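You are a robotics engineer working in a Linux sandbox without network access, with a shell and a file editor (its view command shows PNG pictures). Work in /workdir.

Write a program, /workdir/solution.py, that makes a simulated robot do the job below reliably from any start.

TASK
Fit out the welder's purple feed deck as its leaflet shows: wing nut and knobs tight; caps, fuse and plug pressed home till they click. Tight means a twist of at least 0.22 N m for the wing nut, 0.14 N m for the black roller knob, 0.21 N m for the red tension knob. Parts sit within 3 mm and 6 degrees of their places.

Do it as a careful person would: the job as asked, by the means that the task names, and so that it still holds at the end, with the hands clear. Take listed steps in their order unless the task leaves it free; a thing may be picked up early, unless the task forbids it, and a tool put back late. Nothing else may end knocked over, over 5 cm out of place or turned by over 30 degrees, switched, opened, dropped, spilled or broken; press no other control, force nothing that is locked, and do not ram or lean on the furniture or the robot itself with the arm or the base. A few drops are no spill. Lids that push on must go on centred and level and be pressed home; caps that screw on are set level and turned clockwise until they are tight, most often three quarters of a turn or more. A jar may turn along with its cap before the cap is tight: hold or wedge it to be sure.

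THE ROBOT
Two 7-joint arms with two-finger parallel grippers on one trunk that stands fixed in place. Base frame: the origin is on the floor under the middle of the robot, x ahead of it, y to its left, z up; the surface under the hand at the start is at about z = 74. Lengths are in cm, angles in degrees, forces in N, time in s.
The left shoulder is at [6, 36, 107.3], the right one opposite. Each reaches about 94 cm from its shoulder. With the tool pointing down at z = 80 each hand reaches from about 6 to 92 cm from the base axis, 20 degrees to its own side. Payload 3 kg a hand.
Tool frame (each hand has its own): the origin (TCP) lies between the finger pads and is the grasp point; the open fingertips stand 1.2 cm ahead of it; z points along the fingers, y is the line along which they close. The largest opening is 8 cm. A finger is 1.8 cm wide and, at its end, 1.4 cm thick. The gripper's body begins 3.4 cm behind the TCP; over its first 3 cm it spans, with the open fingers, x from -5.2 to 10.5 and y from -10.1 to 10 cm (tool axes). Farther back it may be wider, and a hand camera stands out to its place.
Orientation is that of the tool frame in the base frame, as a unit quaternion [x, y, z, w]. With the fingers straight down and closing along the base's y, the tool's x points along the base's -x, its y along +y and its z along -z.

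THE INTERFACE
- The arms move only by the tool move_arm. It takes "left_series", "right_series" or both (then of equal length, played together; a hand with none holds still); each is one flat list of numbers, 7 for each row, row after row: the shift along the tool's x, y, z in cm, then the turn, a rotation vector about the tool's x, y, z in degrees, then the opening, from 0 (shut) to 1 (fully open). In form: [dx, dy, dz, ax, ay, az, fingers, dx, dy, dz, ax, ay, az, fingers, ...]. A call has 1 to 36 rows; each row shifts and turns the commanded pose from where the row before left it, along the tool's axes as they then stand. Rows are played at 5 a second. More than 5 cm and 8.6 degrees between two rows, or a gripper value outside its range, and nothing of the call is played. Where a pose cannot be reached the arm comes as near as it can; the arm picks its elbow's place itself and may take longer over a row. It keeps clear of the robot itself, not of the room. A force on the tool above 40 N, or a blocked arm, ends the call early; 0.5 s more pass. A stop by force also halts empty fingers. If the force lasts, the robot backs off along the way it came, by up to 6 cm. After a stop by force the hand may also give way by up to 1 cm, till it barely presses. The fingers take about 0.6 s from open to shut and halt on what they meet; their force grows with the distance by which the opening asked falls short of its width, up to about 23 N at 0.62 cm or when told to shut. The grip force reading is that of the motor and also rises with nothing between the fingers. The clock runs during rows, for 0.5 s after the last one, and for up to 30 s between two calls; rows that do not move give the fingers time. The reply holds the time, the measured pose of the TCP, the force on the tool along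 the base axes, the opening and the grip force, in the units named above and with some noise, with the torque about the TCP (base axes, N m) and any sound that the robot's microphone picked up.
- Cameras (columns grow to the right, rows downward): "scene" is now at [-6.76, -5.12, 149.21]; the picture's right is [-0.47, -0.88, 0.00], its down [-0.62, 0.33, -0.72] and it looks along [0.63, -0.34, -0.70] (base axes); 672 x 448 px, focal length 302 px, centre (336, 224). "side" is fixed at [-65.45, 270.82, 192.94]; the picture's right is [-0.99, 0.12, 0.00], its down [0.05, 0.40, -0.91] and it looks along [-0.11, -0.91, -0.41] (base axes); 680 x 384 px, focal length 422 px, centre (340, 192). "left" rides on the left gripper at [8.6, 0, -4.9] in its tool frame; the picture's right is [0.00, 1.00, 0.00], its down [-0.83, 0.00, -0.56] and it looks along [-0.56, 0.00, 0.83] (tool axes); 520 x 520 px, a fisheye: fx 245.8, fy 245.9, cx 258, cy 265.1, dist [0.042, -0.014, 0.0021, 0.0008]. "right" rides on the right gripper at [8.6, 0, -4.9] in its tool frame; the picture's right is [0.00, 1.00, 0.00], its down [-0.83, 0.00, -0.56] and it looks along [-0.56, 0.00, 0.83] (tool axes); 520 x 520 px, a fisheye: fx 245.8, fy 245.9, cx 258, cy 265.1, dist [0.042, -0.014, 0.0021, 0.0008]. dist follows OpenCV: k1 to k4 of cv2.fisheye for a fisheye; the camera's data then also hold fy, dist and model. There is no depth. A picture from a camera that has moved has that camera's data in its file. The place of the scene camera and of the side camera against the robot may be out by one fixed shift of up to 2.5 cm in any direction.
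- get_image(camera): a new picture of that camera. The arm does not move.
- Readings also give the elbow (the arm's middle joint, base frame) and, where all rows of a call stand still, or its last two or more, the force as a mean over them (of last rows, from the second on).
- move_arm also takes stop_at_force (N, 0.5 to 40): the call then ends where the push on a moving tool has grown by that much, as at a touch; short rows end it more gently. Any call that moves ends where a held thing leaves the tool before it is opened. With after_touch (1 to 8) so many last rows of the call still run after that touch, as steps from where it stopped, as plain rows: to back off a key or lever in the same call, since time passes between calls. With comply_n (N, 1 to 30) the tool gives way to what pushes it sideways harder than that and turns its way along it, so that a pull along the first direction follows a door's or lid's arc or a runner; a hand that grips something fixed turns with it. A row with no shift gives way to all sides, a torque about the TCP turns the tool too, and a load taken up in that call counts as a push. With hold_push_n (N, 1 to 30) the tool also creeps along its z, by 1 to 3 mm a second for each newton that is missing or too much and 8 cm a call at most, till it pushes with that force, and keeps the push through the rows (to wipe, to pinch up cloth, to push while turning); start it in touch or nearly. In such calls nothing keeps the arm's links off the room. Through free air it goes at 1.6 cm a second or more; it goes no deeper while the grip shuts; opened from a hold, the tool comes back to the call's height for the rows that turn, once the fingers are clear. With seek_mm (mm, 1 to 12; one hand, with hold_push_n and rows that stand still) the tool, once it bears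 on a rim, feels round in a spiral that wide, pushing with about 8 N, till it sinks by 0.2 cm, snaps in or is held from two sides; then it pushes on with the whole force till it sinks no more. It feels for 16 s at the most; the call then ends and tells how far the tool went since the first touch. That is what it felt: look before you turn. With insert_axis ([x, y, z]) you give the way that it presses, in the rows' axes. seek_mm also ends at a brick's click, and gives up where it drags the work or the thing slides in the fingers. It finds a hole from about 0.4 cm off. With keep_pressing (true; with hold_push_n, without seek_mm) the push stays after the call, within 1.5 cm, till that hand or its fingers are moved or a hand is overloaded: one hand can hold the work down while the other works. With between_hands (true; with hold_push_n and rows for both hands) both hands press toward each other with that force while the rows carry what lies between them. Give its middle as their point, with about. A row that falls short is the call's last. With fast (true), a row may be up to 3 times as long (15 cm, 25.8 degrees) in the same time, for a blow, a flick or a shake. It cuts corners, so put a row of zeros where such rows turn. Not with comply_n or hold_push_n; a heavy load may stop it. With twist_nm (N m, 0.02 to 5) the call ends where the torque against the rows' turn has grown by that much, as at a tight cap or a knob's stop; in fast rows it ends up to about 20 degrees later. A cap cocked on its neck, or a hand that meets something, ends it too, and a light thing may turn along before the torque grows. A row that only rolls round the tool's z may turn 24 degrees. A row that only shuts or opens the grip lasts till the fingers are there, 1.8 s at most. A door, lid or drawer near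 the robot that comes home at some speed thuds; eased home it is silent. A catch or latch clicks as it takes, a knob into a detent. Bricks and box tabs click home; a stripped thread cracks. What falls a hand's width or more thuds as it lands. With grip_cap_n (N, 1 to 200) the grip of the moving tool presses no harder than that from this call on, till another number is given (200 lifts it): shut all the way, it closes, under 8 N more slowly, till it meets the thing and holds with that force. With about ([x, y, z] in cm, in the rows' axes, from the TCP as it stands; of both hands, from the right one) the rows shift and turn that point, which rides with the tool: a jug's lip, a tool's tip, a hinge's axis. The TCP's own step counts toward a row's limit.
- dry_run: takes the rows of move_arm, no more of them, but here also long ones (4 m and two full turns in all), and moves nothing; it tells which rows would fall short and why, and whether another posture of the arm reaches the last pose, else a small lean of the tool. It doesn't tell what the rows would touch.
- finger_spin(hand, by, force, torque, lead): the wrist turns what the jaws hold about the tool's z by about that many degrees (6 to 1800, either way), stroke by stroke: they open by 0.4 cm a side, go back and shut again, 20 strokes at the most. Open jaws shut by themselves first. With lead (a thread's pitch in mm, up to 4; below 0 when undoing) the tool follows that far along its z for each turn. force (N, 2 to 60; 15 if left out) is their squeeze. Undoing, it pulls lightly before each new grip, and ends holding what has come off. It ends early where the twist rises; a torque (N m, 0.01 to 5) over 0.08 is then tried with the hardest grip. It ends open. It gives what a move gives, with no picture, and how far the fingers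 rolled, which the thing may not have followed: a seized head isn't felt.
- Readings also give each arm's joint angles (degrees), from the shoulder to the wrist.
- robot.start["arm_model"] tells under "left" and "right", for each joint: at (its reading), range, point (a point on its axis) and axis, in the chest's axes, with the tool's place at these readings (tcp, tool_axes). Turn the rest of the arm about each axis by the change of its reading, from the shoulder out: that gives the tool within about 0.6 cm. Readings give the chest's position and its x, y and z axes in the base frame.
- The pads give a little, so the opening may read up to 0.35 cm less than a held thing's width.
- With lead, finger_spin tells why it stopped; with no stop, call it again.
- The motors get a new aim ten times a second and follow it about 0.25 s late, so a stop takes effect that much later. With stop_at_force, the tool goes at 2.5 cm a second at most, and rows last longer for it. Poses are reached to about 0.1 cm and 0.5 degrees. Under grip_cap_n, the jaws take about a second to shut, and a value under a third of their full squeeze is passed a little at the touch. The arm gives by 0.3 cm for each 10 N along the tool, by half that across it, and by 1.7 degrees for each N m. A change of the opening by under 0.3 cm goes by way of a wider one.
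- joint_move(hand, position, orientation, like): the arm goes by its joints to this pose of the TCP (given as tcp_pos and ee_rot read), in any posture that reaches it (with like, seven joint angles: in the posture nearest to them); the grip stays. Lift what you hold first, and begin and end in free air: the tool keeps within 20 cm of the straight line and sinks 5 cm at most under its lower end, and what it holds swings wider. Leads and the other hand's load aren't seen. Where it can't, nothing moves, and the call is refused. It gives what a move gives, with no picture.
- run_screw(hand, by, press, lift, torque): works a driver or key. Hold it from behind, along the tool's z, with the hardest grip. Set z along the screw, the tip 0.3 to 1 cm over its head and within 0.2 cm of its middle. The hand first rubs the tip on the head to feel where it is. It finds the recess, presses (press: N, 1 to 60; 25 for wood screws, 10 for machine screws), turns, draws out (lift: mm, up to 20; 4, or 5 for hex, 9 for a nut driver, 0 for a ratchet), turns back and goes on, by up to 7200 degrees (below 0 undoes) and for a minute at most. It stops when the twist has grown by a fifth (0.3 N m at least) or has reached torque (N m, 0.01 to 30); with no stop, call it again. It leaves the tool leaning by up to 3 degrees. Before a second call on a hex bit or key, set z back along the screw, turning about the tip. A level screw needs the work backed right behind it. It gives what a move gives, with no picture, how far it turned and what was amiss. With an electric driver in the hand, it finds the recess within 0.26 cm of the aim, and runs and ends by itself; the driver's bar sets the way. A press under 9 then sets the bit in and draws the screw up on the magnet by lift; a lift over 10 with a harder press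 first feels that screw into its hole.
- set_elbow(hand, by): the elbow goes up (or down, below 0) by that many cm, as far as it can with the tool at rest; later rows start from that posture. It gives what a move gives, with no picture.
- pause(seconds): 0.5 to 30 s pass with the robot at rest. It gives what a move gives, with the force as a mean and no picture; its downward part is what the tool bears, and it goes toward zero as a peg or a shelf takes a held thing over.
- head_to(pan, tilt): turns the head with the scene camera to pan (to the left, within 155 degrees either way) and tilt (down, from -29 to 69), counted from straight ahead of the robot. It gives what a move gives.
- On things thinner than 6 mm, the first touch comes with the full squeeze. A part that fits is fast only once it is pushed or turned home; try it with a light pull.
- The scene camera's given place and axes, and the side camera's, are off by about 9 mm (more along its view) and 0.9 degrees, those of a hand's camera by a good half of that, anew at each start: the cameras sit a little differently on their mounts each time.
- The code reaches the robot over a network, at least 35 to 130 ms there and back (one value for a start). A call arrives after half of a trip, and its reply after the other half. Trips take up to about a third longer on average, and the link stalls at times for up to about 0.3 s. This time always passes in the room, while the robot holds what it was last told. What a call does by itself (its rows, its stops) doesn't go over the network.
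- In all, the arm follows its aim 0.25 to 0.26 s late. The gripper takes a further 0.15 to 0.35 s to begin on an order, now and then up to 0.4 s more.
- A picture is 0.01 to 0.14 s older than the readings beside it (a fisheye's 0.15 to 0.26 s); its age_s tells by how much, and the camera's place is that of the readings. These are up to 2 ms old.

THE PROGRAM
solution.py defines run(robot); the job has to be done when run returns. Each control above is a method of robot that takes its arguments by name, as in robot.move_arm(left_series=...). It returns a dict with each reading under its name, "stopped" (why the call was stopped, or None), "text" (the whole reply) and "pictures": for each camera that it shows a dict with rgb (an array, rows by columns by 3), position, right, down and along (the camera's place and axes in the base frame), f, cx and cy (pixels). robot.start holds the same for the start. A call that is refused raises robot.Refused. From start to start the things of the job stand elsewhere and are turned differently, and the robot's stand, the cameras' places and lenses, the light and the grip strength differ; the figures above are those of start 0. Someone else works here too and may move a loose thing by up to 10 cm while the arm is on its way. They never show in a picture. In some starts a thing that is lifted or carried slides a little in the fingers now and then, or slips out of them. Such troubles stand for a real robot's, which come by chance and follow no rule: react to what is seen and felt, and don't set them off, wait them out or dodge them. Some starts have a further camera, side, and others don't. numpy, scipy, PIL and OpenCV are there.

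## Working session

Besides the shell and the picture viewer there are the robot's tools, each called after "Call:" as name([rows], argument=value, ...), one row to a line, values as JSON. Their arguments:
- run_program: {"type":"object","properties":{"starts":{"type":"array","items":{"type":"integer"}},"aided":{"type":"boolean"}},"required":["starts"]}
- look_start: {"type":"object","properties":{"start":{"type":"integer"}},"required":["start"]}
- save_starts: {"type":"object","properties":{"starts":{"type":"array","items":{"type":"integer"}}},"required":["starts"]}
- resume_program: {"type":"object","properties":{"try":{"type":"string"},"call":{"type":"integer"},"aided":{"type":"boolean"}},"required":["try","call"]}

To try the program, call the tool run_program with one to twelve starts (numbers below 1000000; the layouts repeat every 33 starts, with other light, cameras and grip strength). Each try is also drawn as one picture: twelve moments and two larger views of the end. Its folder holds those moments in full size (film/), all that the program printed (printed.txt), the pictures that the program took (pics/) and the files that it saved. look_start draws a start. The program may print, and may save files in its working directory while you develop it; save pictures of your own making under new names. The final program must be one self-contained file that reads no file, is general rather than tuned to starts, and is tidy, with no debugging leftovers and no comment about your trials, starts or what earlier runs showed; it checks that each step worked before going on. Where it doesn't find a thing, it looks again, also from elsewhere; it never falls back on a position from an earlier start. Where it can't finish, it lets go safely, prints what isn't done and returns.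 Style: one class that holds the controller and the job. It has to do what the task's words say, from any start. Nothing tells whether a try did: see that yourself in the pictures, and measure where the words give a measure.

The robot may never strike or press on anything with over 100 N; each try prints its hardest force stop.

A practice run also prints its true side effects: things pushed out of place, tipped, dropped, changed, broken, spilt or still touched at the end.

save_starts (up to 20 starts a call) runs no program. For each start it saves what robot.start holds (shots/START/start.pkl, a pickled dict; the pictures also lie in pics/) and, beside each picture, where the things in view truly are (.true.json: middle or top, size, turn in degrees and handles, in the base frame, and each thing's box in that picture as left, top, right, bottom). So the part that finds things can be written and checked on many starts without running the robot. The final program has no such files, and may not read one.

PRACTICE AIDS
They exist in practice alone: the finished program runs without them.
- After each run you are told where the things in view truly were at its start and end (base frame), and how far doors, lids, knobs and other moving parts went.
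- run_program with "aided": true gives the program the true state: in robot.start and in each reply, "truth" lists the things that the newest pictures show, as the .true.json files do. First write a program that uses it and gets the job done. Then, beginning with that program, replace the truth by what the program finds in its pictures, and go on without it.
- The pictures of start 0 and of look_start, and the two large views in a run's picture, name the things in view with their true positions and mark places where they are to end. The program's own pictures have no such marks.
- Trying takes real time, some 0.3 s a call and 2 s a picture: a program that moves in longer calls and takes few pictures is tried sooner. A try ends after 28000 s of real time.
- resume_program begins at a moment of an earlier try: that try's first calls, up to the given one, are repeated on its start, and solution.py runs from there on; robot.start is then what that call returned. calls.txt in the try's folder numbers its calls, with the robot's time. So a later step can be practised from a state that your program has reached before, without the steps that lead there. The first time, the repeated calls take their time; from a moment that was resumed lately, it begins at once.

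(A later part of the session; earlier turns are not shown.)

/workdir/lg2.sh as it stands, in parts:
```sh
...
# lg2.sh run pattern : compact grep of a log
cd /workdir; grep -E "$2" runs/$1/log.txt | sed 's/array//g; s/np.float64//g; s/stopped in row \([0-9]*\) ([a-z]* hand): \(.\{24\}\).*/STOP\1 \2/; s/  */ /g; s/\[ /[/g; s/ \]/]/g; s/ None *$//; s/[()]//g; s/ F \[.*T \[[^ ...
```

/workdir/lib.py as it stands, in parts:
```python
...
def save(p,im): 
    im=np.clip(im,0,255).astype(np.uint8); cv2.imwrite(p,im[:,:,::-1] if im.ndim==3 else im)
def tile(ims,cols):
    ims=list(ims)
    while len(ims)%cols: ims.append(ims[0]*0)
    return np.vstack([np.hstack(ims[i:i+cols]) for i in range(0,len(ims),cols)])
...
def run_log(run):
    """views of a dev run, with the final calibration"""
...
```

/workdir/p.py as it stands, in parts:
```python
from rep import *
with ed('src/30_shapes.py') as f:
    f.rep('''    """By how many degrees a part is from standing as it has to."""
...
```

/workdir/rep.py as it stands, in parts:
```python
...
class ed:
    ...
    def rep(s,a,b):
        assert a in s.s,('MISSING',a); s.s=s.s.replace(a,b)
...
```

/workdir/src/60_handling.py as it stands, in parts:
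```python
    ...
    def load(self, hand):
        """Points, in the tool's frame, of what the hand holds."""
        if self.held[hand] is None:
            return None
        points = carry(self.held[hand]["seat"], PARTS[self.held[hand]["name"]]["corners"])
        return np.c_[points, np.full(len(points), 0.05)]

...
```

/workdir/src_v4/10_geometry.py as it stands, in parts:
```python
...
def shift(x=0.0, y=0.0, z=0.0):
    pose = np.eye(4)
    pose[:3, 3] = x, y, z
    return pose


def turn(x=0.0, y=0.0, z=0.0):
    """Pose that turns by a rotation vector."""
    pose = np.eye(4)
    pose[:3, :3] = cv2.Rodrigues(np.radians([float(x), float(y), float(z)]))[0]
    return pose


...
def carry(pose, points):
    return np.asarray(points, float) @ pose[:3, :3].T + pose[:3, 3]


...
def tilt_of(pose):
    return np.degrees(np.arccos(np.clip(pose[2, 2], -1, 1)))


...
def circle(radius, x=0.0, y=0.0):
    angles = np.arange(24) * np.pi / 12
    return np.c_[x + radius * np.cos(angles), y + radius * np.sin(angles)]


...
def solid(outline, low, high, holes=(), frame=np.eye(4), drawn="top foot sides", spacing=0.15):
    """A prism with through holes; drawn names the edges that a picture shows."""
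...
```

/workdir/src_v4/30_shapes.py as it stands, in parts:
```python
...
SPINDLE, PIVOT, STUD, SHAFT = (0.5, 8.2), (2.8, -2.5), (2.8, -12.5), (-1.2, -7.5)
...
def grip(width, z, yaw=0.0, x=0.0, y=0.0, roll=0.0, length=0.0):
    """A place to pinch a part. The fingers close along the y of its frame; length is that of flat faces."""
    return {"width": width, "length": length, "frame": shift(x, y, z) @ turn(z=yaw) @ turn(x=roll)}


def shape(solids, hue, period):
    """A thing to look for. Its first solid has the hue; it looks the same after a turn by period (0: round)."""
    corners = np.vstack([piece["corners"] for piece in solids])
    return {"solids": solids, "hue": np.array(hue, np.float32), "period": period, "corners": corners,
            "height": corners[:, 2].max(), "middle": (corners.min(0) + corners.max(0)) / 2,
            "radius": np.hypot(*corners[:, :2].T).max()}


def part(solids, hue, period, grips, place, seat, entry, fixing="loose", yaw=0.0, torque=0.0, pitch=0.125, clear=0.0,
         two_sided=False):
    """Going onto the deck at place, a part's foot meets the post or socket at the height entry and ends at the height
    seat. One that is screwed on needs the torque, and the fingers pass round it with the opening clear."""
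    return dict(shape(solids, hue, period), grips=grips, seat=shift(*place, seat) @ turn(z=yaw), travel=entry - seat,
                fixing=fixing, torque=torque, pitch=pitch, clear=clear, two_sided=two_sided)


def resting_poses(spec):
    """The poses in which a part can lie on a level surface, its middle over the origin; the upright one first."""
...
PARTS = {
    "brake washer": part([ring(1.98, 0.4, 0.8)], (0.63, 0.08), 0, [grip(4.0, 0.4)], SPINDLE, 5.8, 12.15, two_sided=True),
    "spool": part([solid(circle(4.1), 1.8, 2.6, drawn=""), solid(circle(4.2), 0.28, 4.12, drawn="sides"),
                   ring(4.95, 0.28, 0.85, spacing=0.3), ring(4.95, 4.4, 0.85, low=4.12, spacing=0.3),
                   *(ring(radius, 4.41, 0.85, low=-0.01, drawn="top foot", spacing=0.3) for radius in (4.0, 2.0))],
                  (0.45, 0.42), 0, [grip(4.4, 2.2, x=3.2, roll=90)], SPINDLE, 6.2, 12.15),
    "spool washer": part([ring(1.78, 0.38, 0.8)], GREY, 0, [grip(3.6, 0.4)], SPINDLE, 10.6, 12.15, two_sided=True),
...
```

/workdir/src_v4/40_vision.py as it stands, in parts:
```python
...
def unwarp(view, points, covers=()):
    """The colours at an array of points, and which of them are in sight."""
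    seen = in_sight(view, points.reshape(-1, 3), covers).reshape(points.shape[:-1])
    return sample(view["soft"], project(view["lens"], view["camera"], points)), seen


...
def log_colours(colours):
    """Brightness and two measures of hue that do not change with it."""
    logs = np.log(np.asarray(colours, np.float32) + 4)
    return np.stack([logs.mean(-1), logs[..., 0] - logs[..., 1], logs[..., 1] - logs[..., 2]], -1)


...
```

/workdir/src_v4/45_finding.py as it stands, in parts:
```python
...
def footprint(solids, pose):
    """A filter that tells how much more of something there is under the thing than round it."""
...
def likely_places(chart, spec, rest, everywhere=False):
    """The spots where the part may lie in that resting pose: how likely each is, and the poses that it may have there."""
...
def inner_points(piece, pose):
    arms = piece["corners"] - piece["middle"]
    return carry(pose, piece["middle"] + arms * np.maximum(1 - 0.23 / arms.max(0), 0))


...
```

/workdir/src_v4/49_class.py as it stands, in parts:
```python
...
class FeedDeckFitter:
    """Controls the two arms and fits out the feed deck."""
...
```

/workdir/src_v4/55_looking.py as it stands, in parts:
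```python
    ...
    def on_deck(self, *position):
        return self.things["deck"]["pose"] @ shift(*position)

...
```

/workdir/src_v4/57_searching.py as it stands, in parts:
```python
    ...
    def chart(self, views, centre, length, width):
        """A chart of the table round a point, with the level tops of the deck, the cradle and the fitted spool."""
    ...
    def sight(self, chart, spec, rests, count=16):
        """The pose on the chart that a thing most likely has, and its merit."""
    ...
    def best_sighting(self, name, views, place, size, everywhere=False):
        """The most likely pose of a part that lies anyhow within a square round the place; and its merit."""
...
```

```bash
cd /workdir; cat src/45_finding.py; cat exp/flat.py exp/drop.py; sed -n '40,80p' lib.py
```

```text
# ---- Finding things: by the spots where the pictures differ from the plain surface that should be there. ----

CELL = 0.25
SURE, LIKELY = 0.7, 0.5


def make_chart(views, centre, length, width, floors, covers):
    """Lays the pictures out on the table and on the floors (solid, pose) that stand on it."""
    points = ground_grid(centre, length, width, CELL)
    surfaces = np.zeros(points.shape[:2], int)
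    for number, (piece, pose) in enumerate(floors, 1):
        normals, offsets = piece["planes"]
        on = (carry(inverse(pose), points) @ normals[:-2].T < offsets[:-2]).all(-1)
        points[on, 2], surfaces[on] = pose[2, 3] + piece["high"], number
    layers = []
    for view in views:
        colours, seen = unwarp(view, points + 0.04 * UP, covers)
        toward = view["camera"][:3, 3] - points
        seen &= toward[..., 2] > 0.4 * np.linalg.norm(toward, axis=-1)
        logs = log_colours(colours)
        layers.append({"view": view, "odd": oddness(logs, seen, surfaces), "hue": logs[..., 1:] - view["balance"][0]})
    return {"points": points, "corner": centre @ shift(-length / 2, -width / 2), "layers": layers}


def oddness(logs, seen, surfaces):
    """How unlike its surroundings on the same surface each spot is, from 0 to 1; NaN out of sight."""
    rest = np.zeros_like(logs)
    for surface in np.unique(surfaces[seen]):
        on = seen & (surfaces == surface)
        rest[on] = logs[on] - np.median(logs[on], 0)
    rest[..., 0] -= (cv2.medianBlur(np.clip(128 + 100 * rest[..., 0], 0, 255).astype(np.uint8), 41) - np.float32(128)) / 100
    light = np.maximum(rest[..., 0] / 0.5, -rest[..., 0] / 1.3)
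    odd = np.sqrt(light ** 2 + (rest[..., 1] ** 2 + rest[..., 2] ** 2) / (0.17 + 3.5 * np.exp(-logs[..., 0])) ** 2)
    return np.where(seen, np.clip(1.6 * odd - 0.6, 0, 1), np.nan).astype(np.float32)


def likeness(hues, hue):
    return np.exp(-0.5 * np.sum((hues - hue) ** 2, -1) / (0.08 + 0.18 * np.linalg.norm(hue)) ** 2)


def chart_slice(chart, height, hue=None):
    """For each picture, how odd (and of that hue) it is at that height over each spot of the chart."""
    slices = []
    for layer in chart["layers"]:
        x, y, z = carry(inverse(chart["corner"]), layer["view"]["camera"][:3, 3])
        scale = z / max(z - height, 1.0)
        image = layer["odd"] if hue is None else layer["odd"] * likeness(layer["hue"], hue).astype(np.float32)
        slices.append(cv2.warpAffine(image, np.array([[scale, 0, y / CELL * (1 - scale)], [0, scale, x / CELL * (1 - scale)]]),
                                     image.shape[::-1], flags=cv2.WARP_INVERSE_MAP, borderValue=np.nan))
    return np.array(slices)


def footprint(solids, pose):
    """A filter that tells how much more of something there is under the thing than round it."""
    half = int(max(np.abs(carry(pose, piece["corners"])[:, :2]).max() for piece in solids) / CELL) + 5
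    inside = np.zeros((2 * half + 1, 2 * half + 1), np.uint8)
    for piece in solids:
        corners = np.round(16 * (carry(pose, piece["corners"])[:, 1::-1] / CELL + half)).astype(np.int32)
        cv2.fillConvexPoly(inside, cv2.convexHull(corners), 1, shift=4)
    away = ndimage.distance_transform_edt(inside == 0)
    around = (away > 1.5) & (away < 4.5)
    return (inside / inside.sum() - 0.6 * around / around.sum()).astype(np.float32)


def likely_places(chart, spec, rest, everywhere=False):
    """The spots where the part may lie in that resting pose: how likely each is, and the poses that it may have there."""
    seen = np.nan_to_num(known_mean(chart_slice(chart, carry(rest, spec["middle"])[2], spec["hue"]), 0))
    period = spec["period"] if tilt_of(rest) % 179 < 1 else 360
    poses = [turn(z=yaw) @ rest for yaw in np.arange(0, period or 1, 10 if spec["radius"] > 4 else 15)]
    maps = np.array([cv2.filter2D(np.float32(seen), -1, footprint(spec["solids"], pose)) for pose in poses])
    best, places = maps.max(0), []
    peaks = (best == ndimage.maximum_filter(best, 9)) & (best > 0.1)
    peaks[4::6, 4::6] |= everywhere
    for row, column in np.argwhere(peaks):
        place, scores = shift(*chart["points"][row, column]) @ turn(z=yaw_of(chart["corner"])), maps[:, row, column]
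        least = -1 if everywhere else 0.7 * scores.max()
        places.append((max(scores.max(), 0.0), [place @ pose for pose, score in zip(poses, scores) if score > least]))
    return places


def grain(view):
    """The strength and direction of the picture's edges, as products of its slopes."""
    if "grain" not in view:
        dx, dy = (cv2.Sobel(np.sqrt(view["soft"]), -1, *order, scale=0.125) for order in ((1, 0), (0, 1)))
        view["grain"] = cv2.GaussianBlur(np.dstack([(dx * dx).sum(2), (dx * dy).sum(2), (dy * dy).sum(2)]), (0, 0), 0.5)
    return view["grain"]


def edge_scores(solids, pose, offsets, views, covers, power=1.0):
    """For each offset of the thing, how well its edges run along those of the pictures; 1 at best.
    A power under 1 also rewards their number."""
    total, count = np.zeros(len(offsets)), 10
    for view in views:
        _, pixels, along = drawn_edges(view, solids, pose, covers)
        if len(pixels):
            middle = carry(pose, solids[0]["middle"])
            moves = np.subtract(*(project(view["lens"], view["camera"], point) for point in (middle + offsets, middle)))
            xx, xy, yy = np.moveaxis(sample(grain(view), pixels + moves[:, None]), -1, 0)
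            lengthwise = xx * along[:, 0] ** 2 + 2 * xy * along[:, 0] * along[:, 1] + yy * along[:, 1] ** 2
            lengthwise, across = np.sqrt(np.abs([lengthwise, xx + yy - lengthwise]))
            total += ((across - lengthwise) / (across + lengthwise + 0.3)).sum(1)
            count += len(pixels)
    return total / count ** power


def inner_points(piece, pose):
    arms = piece["corners"] - piece["middle"]
    return carry(pose, piece["middle"] + arms * np.maximum(1 - 0.23 / arms.max(0), 0))


def hue_share(spec, pose, views, covers):
    """How much of the part's place in the pictures has its hue."""
    found = [np.zeros(1)]
    for view in views:
        colours, seen = unwarp(view, inner_points(spec["solids"][0], pose), covers)
        found.append(likeness(log_colours(colours[seen])[:, 1:] - view["balance"][0], spec["hue"]))
    return np.concatenate(found).mean()


def agreement(spec, pose, views, covers):
    """Less than 1 if one of the pictures does not bear out that a thing has this pose, or if they show little of it."""
    points = np.vstack([inner_points(piece, pose) for piece in spec["solids"]])
    worst = min((edge_scores(spec["solids"], pose, np.zeros((1, 3)), [view], covers)[0] for view in views), default=0.0)
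    shown = max((in_sight(view, points, covers).mean() for view in views), default=0.0)
    return np.prod(np.clip([0.3 + 4 * worst, shown / 0.7], 0, 1))


def nearest_views(views, point, covers, count=5):
    return sorted((view for view in views if in_sight(view, point[None], covers)[0]),
                  key=lambda view: np.linalg.norm(view["camera"][:3, 3] - point))[:count]


def locate(solids, poses, reach, views, covers):
    """The pose, within reach of one of those given, in which a resting thing fits the pictures best;
    and the share of its edges that match."""
    turns = len(poses) > 1
    for reach in (reach, 0.2):
        offsets = ground_grid(np.eye(4), 2 * reach, 2 * reach, min(0.2, reach / 2)).reshape(-1, 3)
        scores = np.array([edge_scores(solids, pose, offsets, views, covers, power=0.6) for pose in poses])
        index, place = np.unravel_index(scores.argmax(), scores.shape)
        pose = shift(*offsets[place]) @ poses[index]
        middle = carry(pose, solids[0]["middle"])
        poses = [turn_at(middle, z=yaw) @ pose for yaw in ((-5, 0, 5) if turns else (0,))]
    return fit_edges(solids, pose, views, [0.3, 0.3, 0, 0, 0, 8 * turns], (4, 3, 2, 1.5), covers, axes=shift(*middle))


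def locate_leaning(spec, pose, views, covers):
    """The same for a part that may lean on something, about where it would rest at the pose."""
    middle, floor = carry(pose, spec["middle"]), carry(pose, spec["corners"])[:, 2].min()
    offsets = np.array(list(itertools.product(np.arange(-0.9, 1, 0.3), np.arange(-0.9, 1, 0.3), (-0.6, -0.3, 0, 0.3, 0.6))))
    starts = []
    for tip in itertools.chain(circle(12)[::4], circle(26)[::2], circle(42)[::2]):
        start = turn_at(middle, *tip) @ pose
        start = shift(z=floor - carry(start, spec["corners"])[:, 2].min()) @ start
        scores = edge_scores(spec["solids"], start, offsets, views, covers)
        starts.append((scores.max(), shift(*offsets[scores.argmax()]) @ start))
    fits = [fit_edges(spec["solids"], start, views, [0.3, 0.3, 0.3, 8, 8, 8], (8, 5, 3, 2, 1.5), covers,
                      axes=shift(*carry(start, spec["middle"]))) for _, start in sorted(starts, key=lambda start: -start[0])[:3]]
    return max(fits, key=lambda fit: fit[1])


def clutter(chart, known):
    """Yields blocks, in the frame of the chart's corner, round whatever stands on it apart from the known things
    (solids, pose). Small things are taken to be as tall as the parts, large ones as the deck."""
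    odd = np.nan_to_num(known_mean(np.array([layer["odd"] for layer in chart["layers"]]), 0, least=2))
    under = np.zeros(odd.shape, np.uint8)
    for solids, pose in known:
        for piece in solids:
            corners = carry(inverse(chart["corner"]) @ pose, piece["corners"])[:, 1::-1]
            cv2.fillConvexPoly(under, cv2.convexHull(np.round(corners / CELL).astype(np.int32)), 1)
    free = ndimage.distance_transform_edt(under == 0) * CELL > 1.0
    labels, _ = ndimage.label(ndimage.binary_opening(ndimage.binary_closing(odd > 0.35, iterations=2) & free, iterations=2))
    for label in range(1, labels.max() + 1):
        cells = np.argwhere(labels == label)
        if len(cells) * CELL ** 2 > 30:
            tiles = cells // int(10 / CELL) @ [100, 1]
            pieces, height = [cells[tiles == tile] for tile in np.unique(tiles)], 6.0
        else:
            pieces, height = [cells[odd[tuple(cells.T)] > 0.75]], 3.6
        for piece in pieces:
            if len(piece) > 12:
                (x, y), (length, width), angle = cv2.minAreaRect(np.float32(piece * CELL))
                yield solid(rectangle(length + CELL, width + CELL), 0, height, frame=shift(x, y) @ turn(z=angle), drawn="")

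    def spy(self, hand, name):
        if name == "spool":
            self.look(hand); self.tell(hand, "SPY", self.true(name), self.true_miss(name, self.held_pose(hand)))

    def run(self):
        if "deck" not in self.things:
            self.find_parts(self.persist(self.survey, attempts=3)); self.checkpoint("surveyed")
            self.persist(self.fit, "brake washer"); self.mounted = ["brake washer"]
            hand = self.fetch("spool"); rng = np.random.default_rng(int(abs(self.on_deck()[0, 3]) * 1000))
            s = next(self.seatings(hand, self.held[hand]))
            for _ in range(30):
                x, y = rng.uniform(-24, 8), rng.uniform(-3, 34)
                g = shift(x - SPINDLE[0], y - SPINDLE[1], 0) @ s["tool"]
                if np.hypot(x - SPINDLE[0], y - SPINDLE[1]) > 6 and any(self.room(hand, shift(z=up) @ g) > 1 and self.go(hand, shift(z=up) @ g) for up in (3, 5, 7.5)): break
            self.last_seen["spool"] = carry(self.held_pose(hand), PARTS["spool"]["middle"]); self.held[hand] = None
            self.set_fingers(hand, 8); self.play(hand, [], rest=5)
            for pose in way_poses(self.aim[hand], self.aim[hand] @ shift(z=-WITHDRAWAL), step=0.3): self.play(hand, [pose], rest=2)
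            self.play(hand, [], rest=5)
            self.tell(hand, "TESTDROP spool", x, y); self.checkpoint("flat")
        try: self.persist(self.fit, "spool", attempts=4)
        except Failure as failure: self.note("FAILURE", failure, self.true("spool")); print("FAILED", failure)

    take0 = take
    def take(self, grasp):
        self.take0(grasp)
        hand, name = grasp["hand"], grasp["name"]
        if not hasattr(self, "rng"):
            self.rng = np.random.default_rng(int(abs(self.on_deck()[0, 3]) * 1000)); self.dropped = set()
        if name in self.dropped: return
        self.dropped.add(name)
        mode = self.rng.choice(["none", "plain", "tilt", "way"], p=[.45, .2, .15, .2])
        if mode == "none" or name == "spool" and mode == "tilt": return
        if mode == "tilt":
            a = self.rng.uniform(0, 6.28); p = self.aim[hand][:3, 3]
            g = shift(*p + UP) @ turn(25 * np.cos(a), 25 * np.sin(a)) @ shift(*-p) @ self.aim[hand]
            if self.room(hand, g) > 1: self.go(hand, g)
        if mode == "way":
            s = next(self.seatings(hand, self.held[hand]), None)
            if s:
                top = shift(z=PARTS[name]["travel"] + 1.5) @ s["tool"]; share = self.rng.uniform(.15, .9)
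                for up in (0, 2, 4, 6, 9, 12):
                    g = shift(z=up) @ blend(self.aim[hand], top, share)
                    if self.room(hand, g) > 1.2 and self.go(hand, g): break
        self.last_seen[name] = carry(self.held_pose(hand), PARTS[name]["middle"]); self.held[hand] = None
        self.set_fingers(hand, self.width(hand) + 1.0); self.play(hand, [], rest=4)
        self.tell(hand, "TESTDROP", name, mode)
        raise Trouble("test drop")

    def run(self):
        needs = {"spool": "brake washer", "spool washer": "spool", "collar": "spool washer", "wing nut": "collar", "black knob": "drive roller", "idler bearing": "pressure arm",
                 "green cap": "pressure arm", "yellow cap": "idler bearing", "red knob": "pressure arm"}
        if "deck" not in self.things:
            self.find_parts(self.persist(self.survey, attempts=3)); self.checkpoint("surveyed")
        for name in PARTS:
            if name in self.mounted or name in needs and needs[name] not in self.mounted: continue
            try:
                self.persist(self.fit, name, attempts=5); self.checkpoint(name)
            except Failure as failure:
                self.note("FAILURE", name, failure, self.true(name)); print("FAILED", name, failure)
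                try: self.free_hands()
                except Trouble: return
        self.persist(self.withdraw, attempts=3)
    """views of a dev run, with the final calibration"""
    d=(glob.glob(f'/workdir/data/{run}')+glob.glob(f'/workdir/runs/{run}'))[0]; L=pickle.load(open(d+'/log.pkl','rb')); V=[]
    files={h:sorted(glob.glob(f'{d}/pics/*_{h}.png')) for h in HANDS}; pos={f:np.array(json.load(open(f[:-3]+'json'))['position']) for h in HANDS for f in files[h]}
    for s in L['shots']:
        f=next((f for f in files[s['hand']] if np.linalg.norm(pos[f]-s['nominal'][:3,3])<.02),None)
        if f is None: continue
        files[s['hand']]=files[s['hand']][files[s['hand']].index(f)+1:]
        v=loadv(f,L['mount'][s['hand']],s['opening'],s['tool']); v['camera']=shift(*L.get('offset',{}).get(s['hand'],np.zeros(3)))@v['camera']; v.update(things=s.get('things'),truth=s.get('truth'),hand=s['hand'],balance=L['balance'][s['hand']],time=s['time'],held=s['held'],opening=s['opening']); V.append(v)
    return V,L
exec(open('/workdir/exp/dev.py').read().split("\n\n\n",1)[1].split("class Spy")[0])
def survey_of(run):
    V,L=run_log(run); S=list(itertools.takewhile(lambda v:v['held'] is None and 'spool' not in v['things'],V))
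    truth={NAMES[k]:t for k,t in truth_of(int(run.split('start')[1])).items() if k in NAMES}
    return S,S[-1]['things']['deck'],[(LEAFLET,p) for n,p in L['things'].items() if 'leaflet' in n],truth,V
```

```bash
cd /workdir; for r in 033_start13 033_start29 033_start3 033_start18; do echo == $r; grep -E "DROP|SEARCH|TROUBLE|FAIL|TAKE" data/$r/log.txt | sed 's/array//g; s/np.float64//g; s/  */ /g; s/[()]//g' | cut -c1-170 | sed -n '2,9p'; done; cat t51.py; cat cases.py | head -50
```

```text
== 033_start13
[113] 192.2 TAKE spool left lean 0 yaw -90.01 opening 5.60 turns False
[148] 246.4 TESTDROP spool -7.80 10.58 | at [-7.86 18.44 13.34] yaw -0.65 F [-0.07 -0.18 -0.03] T [-0.02 -0.02 0.06] w 7.99 0.10 None 
[157] 259.0 SEARCH spool [-7.9 10.49 5. ] 19 0.00 False [-7.93, 10.47, 4. ], 1.0, 0
[173] 280.0 SEARCH spool [ 0. 10. 5.] 19 0.00 False [-7.93, 10.47, 4. ], 1.0, 0
[179] 285.9 SEARCH spool [-22. 10. 1.] 19 0.00 False [-7.93, 10.47, 4. ], 1.0, 0
[188] 299.3 SEARCH spool [ 0. 28. 1.6] 19 0.06 90, [ -4.17, -29.78, 1.25], 0 [-7.93, 10.47, 4. ], 1.0, 0
[195] 312.4 SEARCH spool [-0. -8. 6.2] 19 0.09 90, [-0.83, 3.99, -2.75], 0 [-7.93, 10.47, 4. ], 1.0, 0
[203] 325.1 SEARCH spool [-22. 28. 1.] 19 0.09 0, [ -1.46, -31.63, 3.99], 0 [-7.93, 10.47, 4. ], 1.0, 0
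== 033_start29
[104] 212.4 TAKE spool left lean 0 yaw -89.88 opening 5.60 turns False
[143] 270.8 TESTDROP spool -19.23 9.64 | at [-19.38 17.77 13.29] yaw -0.32 F [ 0.12 0.23 -0.03] T [ 0.04 -0.02 0. ] w 8.01 0.00 None 
[152] 283.7 SEARCH spool [-19.32 9.7 1.02] 19 0.00 False [-20.11, 1.59, 0.02], -5.0, 180
[158] 289.6 SEARCH spool [-22.01 9.98 1.02] 19 0.00 False [-20.11, 1.59, 0.02], -5.0, 180
[174] 312.9 SEARCH spool [-21.99 -8.02 1.02] 19 0.03 90, [-1.51, 5.22, -2.75], 180 [-20.11, 1.59, 0.02], -5.0, 180
[182] 326.4 SEARCH spool [-22.02 27.98 1.02] 19 0.15 90, [-12.49, -39.58, -2.75], 180 [-20.11, 1.59, 0.02], -5.0, 180
[190] 344.5 SEARCH spool [-0.01 10. 5. ] 19 0.00 False [-20.11, 1.59, 0.02], -5.0, 180
[198] 356.0 SEARCH spool [ 0.01 -8. 6.2 ] 19 0.00 False [-20.11, 1.59, 0.02], -5.0, 180
== 033_start3
[100] 189.4 TAKE spool left lean 0 yaw -89.88 opening 5.60 turns False
[130] 239.0 TESTDROP spool -11.33 -2.37 | at [-11.39 5.64 15.88] yaw -0.00 F [-0.1 0.02 0.08] T [ 0.01 -0.05 0.01] w 8.00 0.00 None 
[141] 256.6 SEARCH spool [-11.25 -2.31 0.99] 19 0.00 False [-18.52, -30.97, -0.41], 102.0, 90
[148] 265.7 SEARCH spool [-21.99 -8.02 0.99] 19 0.00 False [-18.52, -30.97, -0.41], 102.0, 90
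[157] 279.3 SEARCH spool [ 0.01 -8. 6.2 ] 19 0.00 False [-18.52, -30.97, -0.41], 102.0, 90
[176] 309.8 SEARCH spool [-22.01 9.98 0.99] 19 0.00 False [-18.52, -30.97, -0.41], 102.0, 90
[182] 317.0 SEARCH spool [-0.01 10. 5. ] 19 0.00 False [-18.52, -30.97, -0.41], 102.0, 90
[188] 323.9 SEARCH spool [-21.97 -28.02 0.99] 19 0.18 90, [3.98, 0.92, 0.05], 90 [-18.52, -30.97, -0.41], 102.0, 90
== 033_start18
[104] 189.7 TROUBLE the left arm was stopped on its way it fell short
[156] 294.8 TROUBLE the left arm was stopped on its way it fell short
from offj import *
import io
def case(f):
    c=pickle.load(open(f,'rb')); j=FeedDeckFitter.__new__(FeedDeckFitter); n,keep,j.state,_=pickle.load(io.BytesIO(c['ck'])); j.laid={}; j.__dict__.update(keep); j.note=lambda *a,**k:None
    for v in c['views']: v['soft']=cv2.GaussianBlur(v['rgb'].astype(np.float32),(0,0),.6)
    return j,c
if __name__=='__main__':
  k,m=map(int,sys.argv[1].split('/'))
  for f in sorted(glob.glob('data/cases/*.pkl'))[k::m]:
    if len(sys.argv)>2 and not any(w in f or w==pickle.load(open(f,'rb'))['name'] for w in sys.argv[2:]): continue
    j,c=case(f); name=c['name']; spec=PARTS[name]; t=time.time()
    pose,merit=j.best_sighting(name,c['views'],c['place'],c['size']); T=c['truth']
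    miss=99 if pose is None else np.linalg.norm((np.array(T['centre'])-carry(pose,spec['middle']))[:2])
    dt=999 if pose is None else abs((off_upright(spec,pose) if spec['two_sided'] or name=='spool' else tilt_of(pose))-(min(T['tilt'],180-T['tilt']) if spec['two_sided'] or name=='spool' else T['tilt']))
    print(f"{os.path.basename(f)[:-4]:13} {name:14} size {c['size']} in {int(c['inside'])} tilt {T['tilt']:3} z {T['foot_top_z'][0]-74:4.1f} old {c['old']:.2f} new {merit:.2f} miss {miss:.2f} dt {dt:.0f} {time.time()-t:.0f}s",flush=True)
"""collect search cases (state, views, truth) from drop runs into data/cases/"""
from lib import *
import re
BACK={v:k for k,v in NAMES.items()}; os.makedirs('data/cases',exist_ok=True); n=0
for run in sys.argv[1:]:
    V,L=run_log(run); ck=None; times=[]; per={}
    for line in open(f'runs/{run}/log.txt'):
        m=re.match(r'\[(\d+)\] ([\d.]+) (\w+) ?(.*)',line)
        if not m: continue
        c,t,kind,rest=m.groups()
        if kind=='CHECKPOINT' and rest.startswith('lost'): ck=f'runs/{run}/ck_{rest}.pkl'.replace(' ','_'); times=[]
        if kind=='picture': times.append(float(t))
        if kind=='POST': times=[]
        if kind=='SEARCH':
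            m=re.match(r'([a-z ]+) \[([^\]]*)\] (\d+) ([\d.]+)',rest); name=m[1]; place=np.array(m[2].split(),float); dist=int(m[3])
            views=[v for v in V if any(abs(v['time']-x)<.06 for x in times)]; times=[]
            if not views or BACK[name] not in views[-1]['truth']: continue
            T=views[-1]['truth'][BACK[name]]; deck=views[-1]['things']['deck']; place+=deck[:3,3]; size=44 if dist>15 else 14
            d=np.abs(np.array(T['centre'])-place)[:2].max()
            key=(ck,size,d<size/2-3); per[key]=per.get(key,0)+1
            if per[key]>(2 if key[2] else 1): continue
            for v in views: v.pop('soft',None)
            pickle.dump(dict(run=run,ck=open(ck,'rb').read(),name=name,place=place,size=size,views=views,truth=T,inside=key[2],old=float(m[4])),open(f'data/cases/{run[:3]}_{run[9:]}_{c}.pkl','wb')); n+=1
print(n)
```

```bash
cd /workdir; cat offj.py; grep -n '"spool"\]\["solids"\]\|inner_points' src/*.py | cut -c1-170; cat > t72.py <<'EOF'
from lib import *
ring_=np.array([[x,y,z] for z in (.14,4.26) for x,y in circle(4.6)])
for run in ['033_start13','033_start29','033_start3','041_start126','041_start124','040_start112','040_start117','032_start4']:
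    V,L=run_log(run); H=[]
    for v in V:
        t=(v['truth'] or {}).get('blue wire spool')
        if not t: continue
        p=shift(*t['centre'])@turn(z=t['yaw']+90)@turn(y=90*(45<t['tilt']<135))@shift(z=-2.2)
        if np.linalg.norm(v['camera'][:3,3]-t['centre'])>32: continue
        c,seen=unwarp(v,carry(p,ring_),[])
        if seen.any(): H.append(log_colours(c[seen])[:,1:]-v['balance'][0])
    H=np.vstack(H); b=H[H[:,1]<-.3]
    print(run,len(H),len(b)/len(H),np.median(b,0),b.std(0))
EOF
python3 t72.py
```

```text
"""offline job object with survey views"""
from lib import *
import lib,types
src=''.join(open(f).read() for f in sorted(glob.glob('/workdir/src/[4-8]*.py')) if f>'/workdir/src/49')
exec(compile(src,'cls','exec'),lib.__dict__); FeedDeckFitter=lib.FeedDeckFitter
np.set_printoptions(precision=2)
def job(run,level=0):
    V,deck,leaf,T,A=survey_of(run); d=(glob.glob(f'/workdir/data/{run}')+glob.glob(f'/workdir/runs/{run}'))[0]
    j=FeedDeckFitter.__new__(FeedDeckFitter); n,keep,j.state,_=pickle.load(open(d+'/ck_surveyed.pkl','rb')); j.__dict__.update(keep); j.relief=None
    wall=j.things['wall']; j.things={}; j.add_thing('deck',DECK,deck); j.add_thing("table", [solid(rectangle(110, 300), -5, 0, drawn="")], shift(75, 0, TABLE)); j.add_thing("unseen", [solid(rectangle(110, 300), 0, 10.6, drawn="")], shift(75, 0, TABLE))
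    j.add_thing('wall',[solid(rectangle(20, 300, 10), -TABLE, 150, drawn="")],wall['pose'])
    for i,l in enumerate(leaf): j.add_thing(f'leaflet {i}',*l)
    j.lines=[]
    def note(*w,level=0,**k):
        j.lines.append(w)
        if level<=j.level: print(*[f'{x:.2f}' if isinstance(x,float) else x for x in w])
    j.level=level; j.note=note; j.T=T
    j.true_miss=lambda n,p:(np.array(T[n]['centre'])-carry(p,PARTS[n]['middle']))
    return j,V,A
src/45_finding.py:108:def inner_points(piece, pose):
src/45_finding.py:117:        colours, seen = unwarp(view, inner_points(spec["solids"][0], pose), covers)
src/45_finding.py:124:    points = np.vstack([inner_points(piece, pose) for piece in spec["solids"]])
src/57_searching.py:10:            floors.append((PARTS["spool"]["solids"][3], self.on_deck() @ PARTS["spool"]["seat"]))
src/57_searching.py:16:        points = np.vstack([inner_points(spec["solids"][0], pose), carry(pose, [piece["middle"] for piece in spec["solids"]])])
033_start13 1368 0.7032163742690059 [-0.345 -0.537] [0.119 0.082]
033_start29 888 0.6306306306306306 [-0.311 -0.536] [0.124 0.086]
033_start3 774 0.5710594315245479 [-0.282 -0.513] [0.112 0.084]
041_start126 1839 0.5997824904839587 [-0.319 -0.534] [0.113 0.083]
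041_start124 1978 0.6349848331648129 [-0.332 -0.535] [0.126 0.085]
040_start112 1665 0.6012012012012012 [-0.297 -0.518] [0.114 0.082]
040_start117 1596 0.6109022556390977 [-0.277 -0.507] [0.113 0.086]
032_start4 1405 0.6249110320284698 [-0.307 -0.517] [0.117 0.083]
```

```bash
cd /workdir; cat > e.py <<'EOF'
from rep import *
with ed('src/30_shapes.py') as f:
    f.rep('''def shape(solids, hue, period):
    """A thing to look for. Its first solid has the hue; it looks the same after a turn by period (0: round)."""
''','''def shape(solids, hue, period, tinted=(0,)):
    """A thing to look for. Its tinted solids have the hue; it looks the same after a turn by period (0: round)."""
''')
    f.rep('''    return {"solids": solids, "hue": np.array(hue, np.float32), "period": period, "corners": corners,
''','''    return {"solids": solids, "hue": np.array(hue, np.float32), "tinted": tinted, "period": period, "corners": corners,
''')
    f.rep('''         two_sided=False):''','''         two_sided=False, tinted=(0,)):''')
    f.rep('''dict(shape(solids, hue, period), grips=grips,''','''dict(shape(solids, hue, period, tinted), grips=grips,''')
    f.rep('''[solid(circle(4.1), 1.8, 2.6, drawn=""), solid(circle(4.2), 0.28, 4.12, drawn="sides"),''','''[solid(circle(4.2), 0.28, 4.12, drawn="sides"),''')
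    f.rep('''(0.45, 0.42), 0, [grip(4.4, 2.2, x=3.2, roll=90)], SPINDLE, 6.2, 12.15),''','''(-0.31, -0.53), 0, [grip(4.4, 2.2, x=3.2, roll=90)], SPINDLE, 6.2, 12.15, tinted=(1, 2)),''')
with ed('src/45_finding.py') as f:
    f.rep('''    for view in views:
        colours, seen = unwarp(view, inner_points(spec["solids"][0], pose), covers)
''','''    for view, index in itertools.product(views, spec["tinted"]):
        colours, seen = unwarp(view, inner_points(spec["solids"][index], pose), covers)
''')
with ed('src/57_searching.py') as f:
    f.rep('PARTS["spool"]["solids"][3]','PARTS["spool"]["solids"][2]')
EOF
python3 e.py; cat > t73.py <<'EOF'
from offj import *
import re
def jobat(run):
    V,L=run_log(run); j=FeedDeckFitter.__new__(FeedDeckFitter); n,keep,j.state,_=pickle.load(open(f'data/{run}/ck_surveyed.pkl','rb')); j.laid={}; j.__dict__.update(keep); j.note=lambda *a,**k:None
    return j,V
def tm(v,p):
    t=v['truth']['blue wire spool']; return np.array(t['centre'])-carry(p,PARTS['spool']['middle']),t['tilt'],round(tilt_of(p))
if sys.argv[1]=='survey':
  for run in sys.argv[2:]:
    j,V=jobat(run); S=list(itertools.takewhile(lambda v:v['held'] is None and 'spool' not in v['things'],V))
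    j.things={n:t for n,t in j.things.items() if n not in PARTS and not n.startswith(('clutter','cradle','holder'))}
    ch=j.chart(S,j.on_deck(2,5)[:3,3],80,94); spec=PARTS['spool']; rest=shift(z=.6)@resting_poses(spec)[1]
    pl=sorted(likely_places(ch,spec,rest),key=lambda p:-p[0])
    p,m=j.sight(ch,spec,[rest]); print(run,[round(float(x[0]),2) for x in pl[:4]],round(m,2),p is not None and tm(S[-1],p),flush=True)
else:
  for run in sys.argv[1:]:
    j,V=jobat(run); j.things.pop('spool'); times=[]; k=0
    for line in open(f'data/{run}/log.txt'):
        m=re.match(r'\[(\d+)\] ([\d.]+) (\w+) ?(.*)',line)
        if not m: continue
        c,t,kind,rest=m.groups()
        if kind in('CHECKPOINT','POST'): times=[]
        if kind=='picture': times.append(float(t))
        if kind=='SEARCH':
            m=re.match(r'([a-z ]+) \[([^\]]*)\] (\d+) ([\d.]+)',rest)
            views=[v for v in V if any(abs(v['time']-x)<.06 for x in times)]; times=[]
            if m[1]!='spool' or not views: continue
            k+=1
            if k>8: break
            place=np.array(m[2].split(),float)+j.on_deck()[:3,3]; t0=time.time()
            p,me=j.best_sighting('spool',views,place,44 if int(m[3])>15 else 14)
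            print(run,(np.array(views[-1]['truth']['blue wire spool']['centre'])-place)[:2].round(),m[3],round(me,2),p is not None and tm(views[-1],p),round(time.time()-t0),flush=True)
EOF
(python3 t73.py survey 041_start126 041_start124 040_start112 040_start117 032_start4 040_start119 041_start131 041_start128 041_start100 040_start120 > v/o1.txt 2>&1 & python3 t73.py 033_start13 033_start29 033_start3 041_start126 > v/o2.txt 2>&1; wait); cat v/o1.txt v/o2.txt | sed 's/array//g; s/np.float64//g'
```

```text
041_start126 [0.16, 0.16, 0.16, 0.13] 0.83 (([ 0.03, -0.06, -0.05]), 90, 90)
041_start124 [0.16, 0.15, 0.15, 0.12] 0.82 (([ 0.03, -0.06, -0.05]), 90, 90)
040_start112 [0.15, 0.15, 0.14, 0.14] 0.78 (([-0.03,  0.02, -0.05]), 90, 90)
040_start117 [0.15, 0.14, 0.14, 0.1] 0.87 (([-0.02, -0.01, -0.05]), 90, 90)
032_start4 [0.15, 0.15] 0.8 (([ 0.02, -0.02, -0.05]), 90, 90)
040_start119 [0.14, 0.14, 0.14, 0.12] 0.82 (([-0.02,  0.04, -0.05]), 90, 90)
041_start131 [0.15, 0.14, 0.14, 0.14] 0.81 (([-0.01,  0.02, -0.05]), 90, 90)
041_start128 [0.17, 0.16, 0.15, 0.15] 0.82 (([-0.03, -0.04, -0.05]), 90, 90)
041_start100 [0.17, 0.17, 0.16] 0.84 (([-0.02,  0.04, -0.05]), 90, 90)
040_start120 [0.15, 0.14, 0.14, 0.13] 0.88 (([ 0.01,  0.  , -0.05]), 90, 90)
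033_start13 [-0. -0.] 19 0.87 (([ 0.02, -0.05, -0.04]), 0, 0) 9
033_start13 [-8.  0.] 19 0.87 (([-0.  , -0.05, -0.01]), 0, 0) 7
033_start13 [14.  0.] 19 0.86 (([ 0.05, -0.05, -0.09]), 0, 0) 9
033_start13 [ -8. -18.] 19 0.71 (([-0.01, -0.03, -0.01]), 0, 180) 2
033_start13 [-8. 18.] 19 0.79 (([-0.02, -0.12, -0.01]), 0, 0) 4
033_start13 [ 14. -18.] 19 0.85 (([-0.02, -0.  , -0.01]), 0, 0) 3
033_start13 [14. 18.] 19 0.79 (([-0.02, -0.1 , -0.01]), 0, 0) 4
033_start13 [-26.   0.] 19 0.0 False 0
033_start29 [-1. -8.] 19 0.91 (([-0.06,  0.01, -0.01]), 180, 0) 10
033_start29 [ 2. -8.] 19 0.91 (([-0.05,  0.02, -0.01]), 180, 0) 10
033_start29 [ 2. 10.] 19 0.9 (([-0.05,  0.  , -0.01]), 180, 0) 8
033_start29 [  2. -26.] 19 0.0 False 1
033_start29 [-20.  -8.] 19 0.37 (([-0.1 ,  0.  , -0.01]), 180, 0) 3
033_start29 [-20.  10.] 19 0.0 False 1
033_start29 [-20. -26.] 19 0.0 False 1
033_start29 [-38.  -8.] 19 0.0 False 1
033_start3 [ -7. -29.] 19 0.0 False 1
033_start3 [  3. -23.] 19 0.0 False 1
033_start3 [-19. -23.] 19 0.0 False 1
033_start3 [  4. -41.] 19 0.0 False 1
033_start3 [-18. -41.] 19 0.0 False 1
033_start3 [ 3. -3.] 19 0.32 (([3.98, 0.92, 0.05]), 90, 90) 8
033_start3 [-19.  -3.] 19 0.0 False 1
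033_start3 [-17. -23.] 14 0.0 False 1
041_start126 [ 0. -0.] 19 0.83 (([-0.03, -0.1 , -0.  ]), 90, 90) 9
041_start126 [-0. -0.] 13 0.8 (([-0.04, -0.11,  0.  ]), 90, 90) 12
```

```bash
cd /workdir; cat > e.py <<'EOF'
from rep import *
with ed('src/45_finding.py') as f:
    f.rep('''    maps = np.array([cv2.filter2D(np.float32(seen), -1, footprint(spec["solids"], pose)) for pose in poses])
''','''    solids = spec["solids"][min(spec["tinted"]):]
    maps = np.array([cv2.filter2D(np.float32(seen), -1, footprint(solids, pose)) for pose in poses])
''')
EOF
python3 e.py; (python3 t73.py survey 041_start126 041_start124 040_start112 040_start117 032_start4 040_start119 041_start131 041_start128 041_start100 040_start120 > v/o1.txt 2>&1 & python3 t73.py 033_start3 041_start126 > v/o2.txt 2>&1; wait); cat v/o1.txt v/o2.txt | sed 's/array//g; s/np.float64//g'; cat > t74.py <<'EOF'
from lib import *
V,L=run_log('033_start3'); W=[v for v in V if 318<v['time']<324.5]
save('v/a.png',tile([v['rgb'] for v in W],len(W)))
EOF
python3 t74.py
```

```text
041_start126 [0.16, 0.16, 0.16, 0.12] 0.85 (([ 0.03, -0.07, -0.05]), 90, 90)
041_start124 [0.15, 0.15] 0.83 (([ 0.03, -0.06, -0.05]), 90, 90)
040_start112 [0.15, 0.15, 0.14, 0.11] 0.78 (([-0.03,  0.02, -0.05]), 90, 90)
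040_start117 [0.15, 0.14, 0.1, 0.1] 0.87 (([-0.02, -0.01, -0.05]), 90, 90)
032_start4 [0.15, 0.15] 0.8 (([ 0.02, -0.02, -0.05]), 90, 90)
040_start119 [0.14, 0.14, 0.14, 0.11] 0.82 (([-0.02,  0.04, -0.05]), 90, 90)
041_start131 [0.15, 0.14, 0.14, 0.14] 0.8 (([-0.01,  0.02, -0.05]), 90, 90)
041_start128 [0.17, 0.16, 0.15] 0.8 (([-0.03, -0.04, -0.05]), 90, 90)
041_start100 [0.18, 0.17, 0.17] 0.84 (([-0.02,  0.04, -0.05]), 90, 90)
040_start120 [0.15, 0.15, 0.13, 0.11] 0.85 (([ 0.01,  0.  , -0.05]), 90, 90)
033_start3 [ -7. -29.] 19 0.0 False 1
033_start3 [  3. -23.] 19 0.0 False 1
033_start3 [-19. -23.] 19 0.0 False 1
033_start3 [  4. -41.] 19 0.0 False 1
033_start3 [-18. -41.] 19 0.0 False 1
033_start3 [ 3. -3.] 19 0.39 (([0.1 , 0.09, 0.05]), 90, 90) 11
033_start3 [-19.  -3.] 19 0.0 False 1
033_start3 [-17. -23.] 14 0.0 False 0
041_start126 [ 0. -0.] 19 0.82 (([-0.03, -0.1 , -0.01]), 90, 90) 13
041_start126 [-0. -0.] 13 0.78 (([-0.02, -0.11, -0.05]), 90, 90) 14
```

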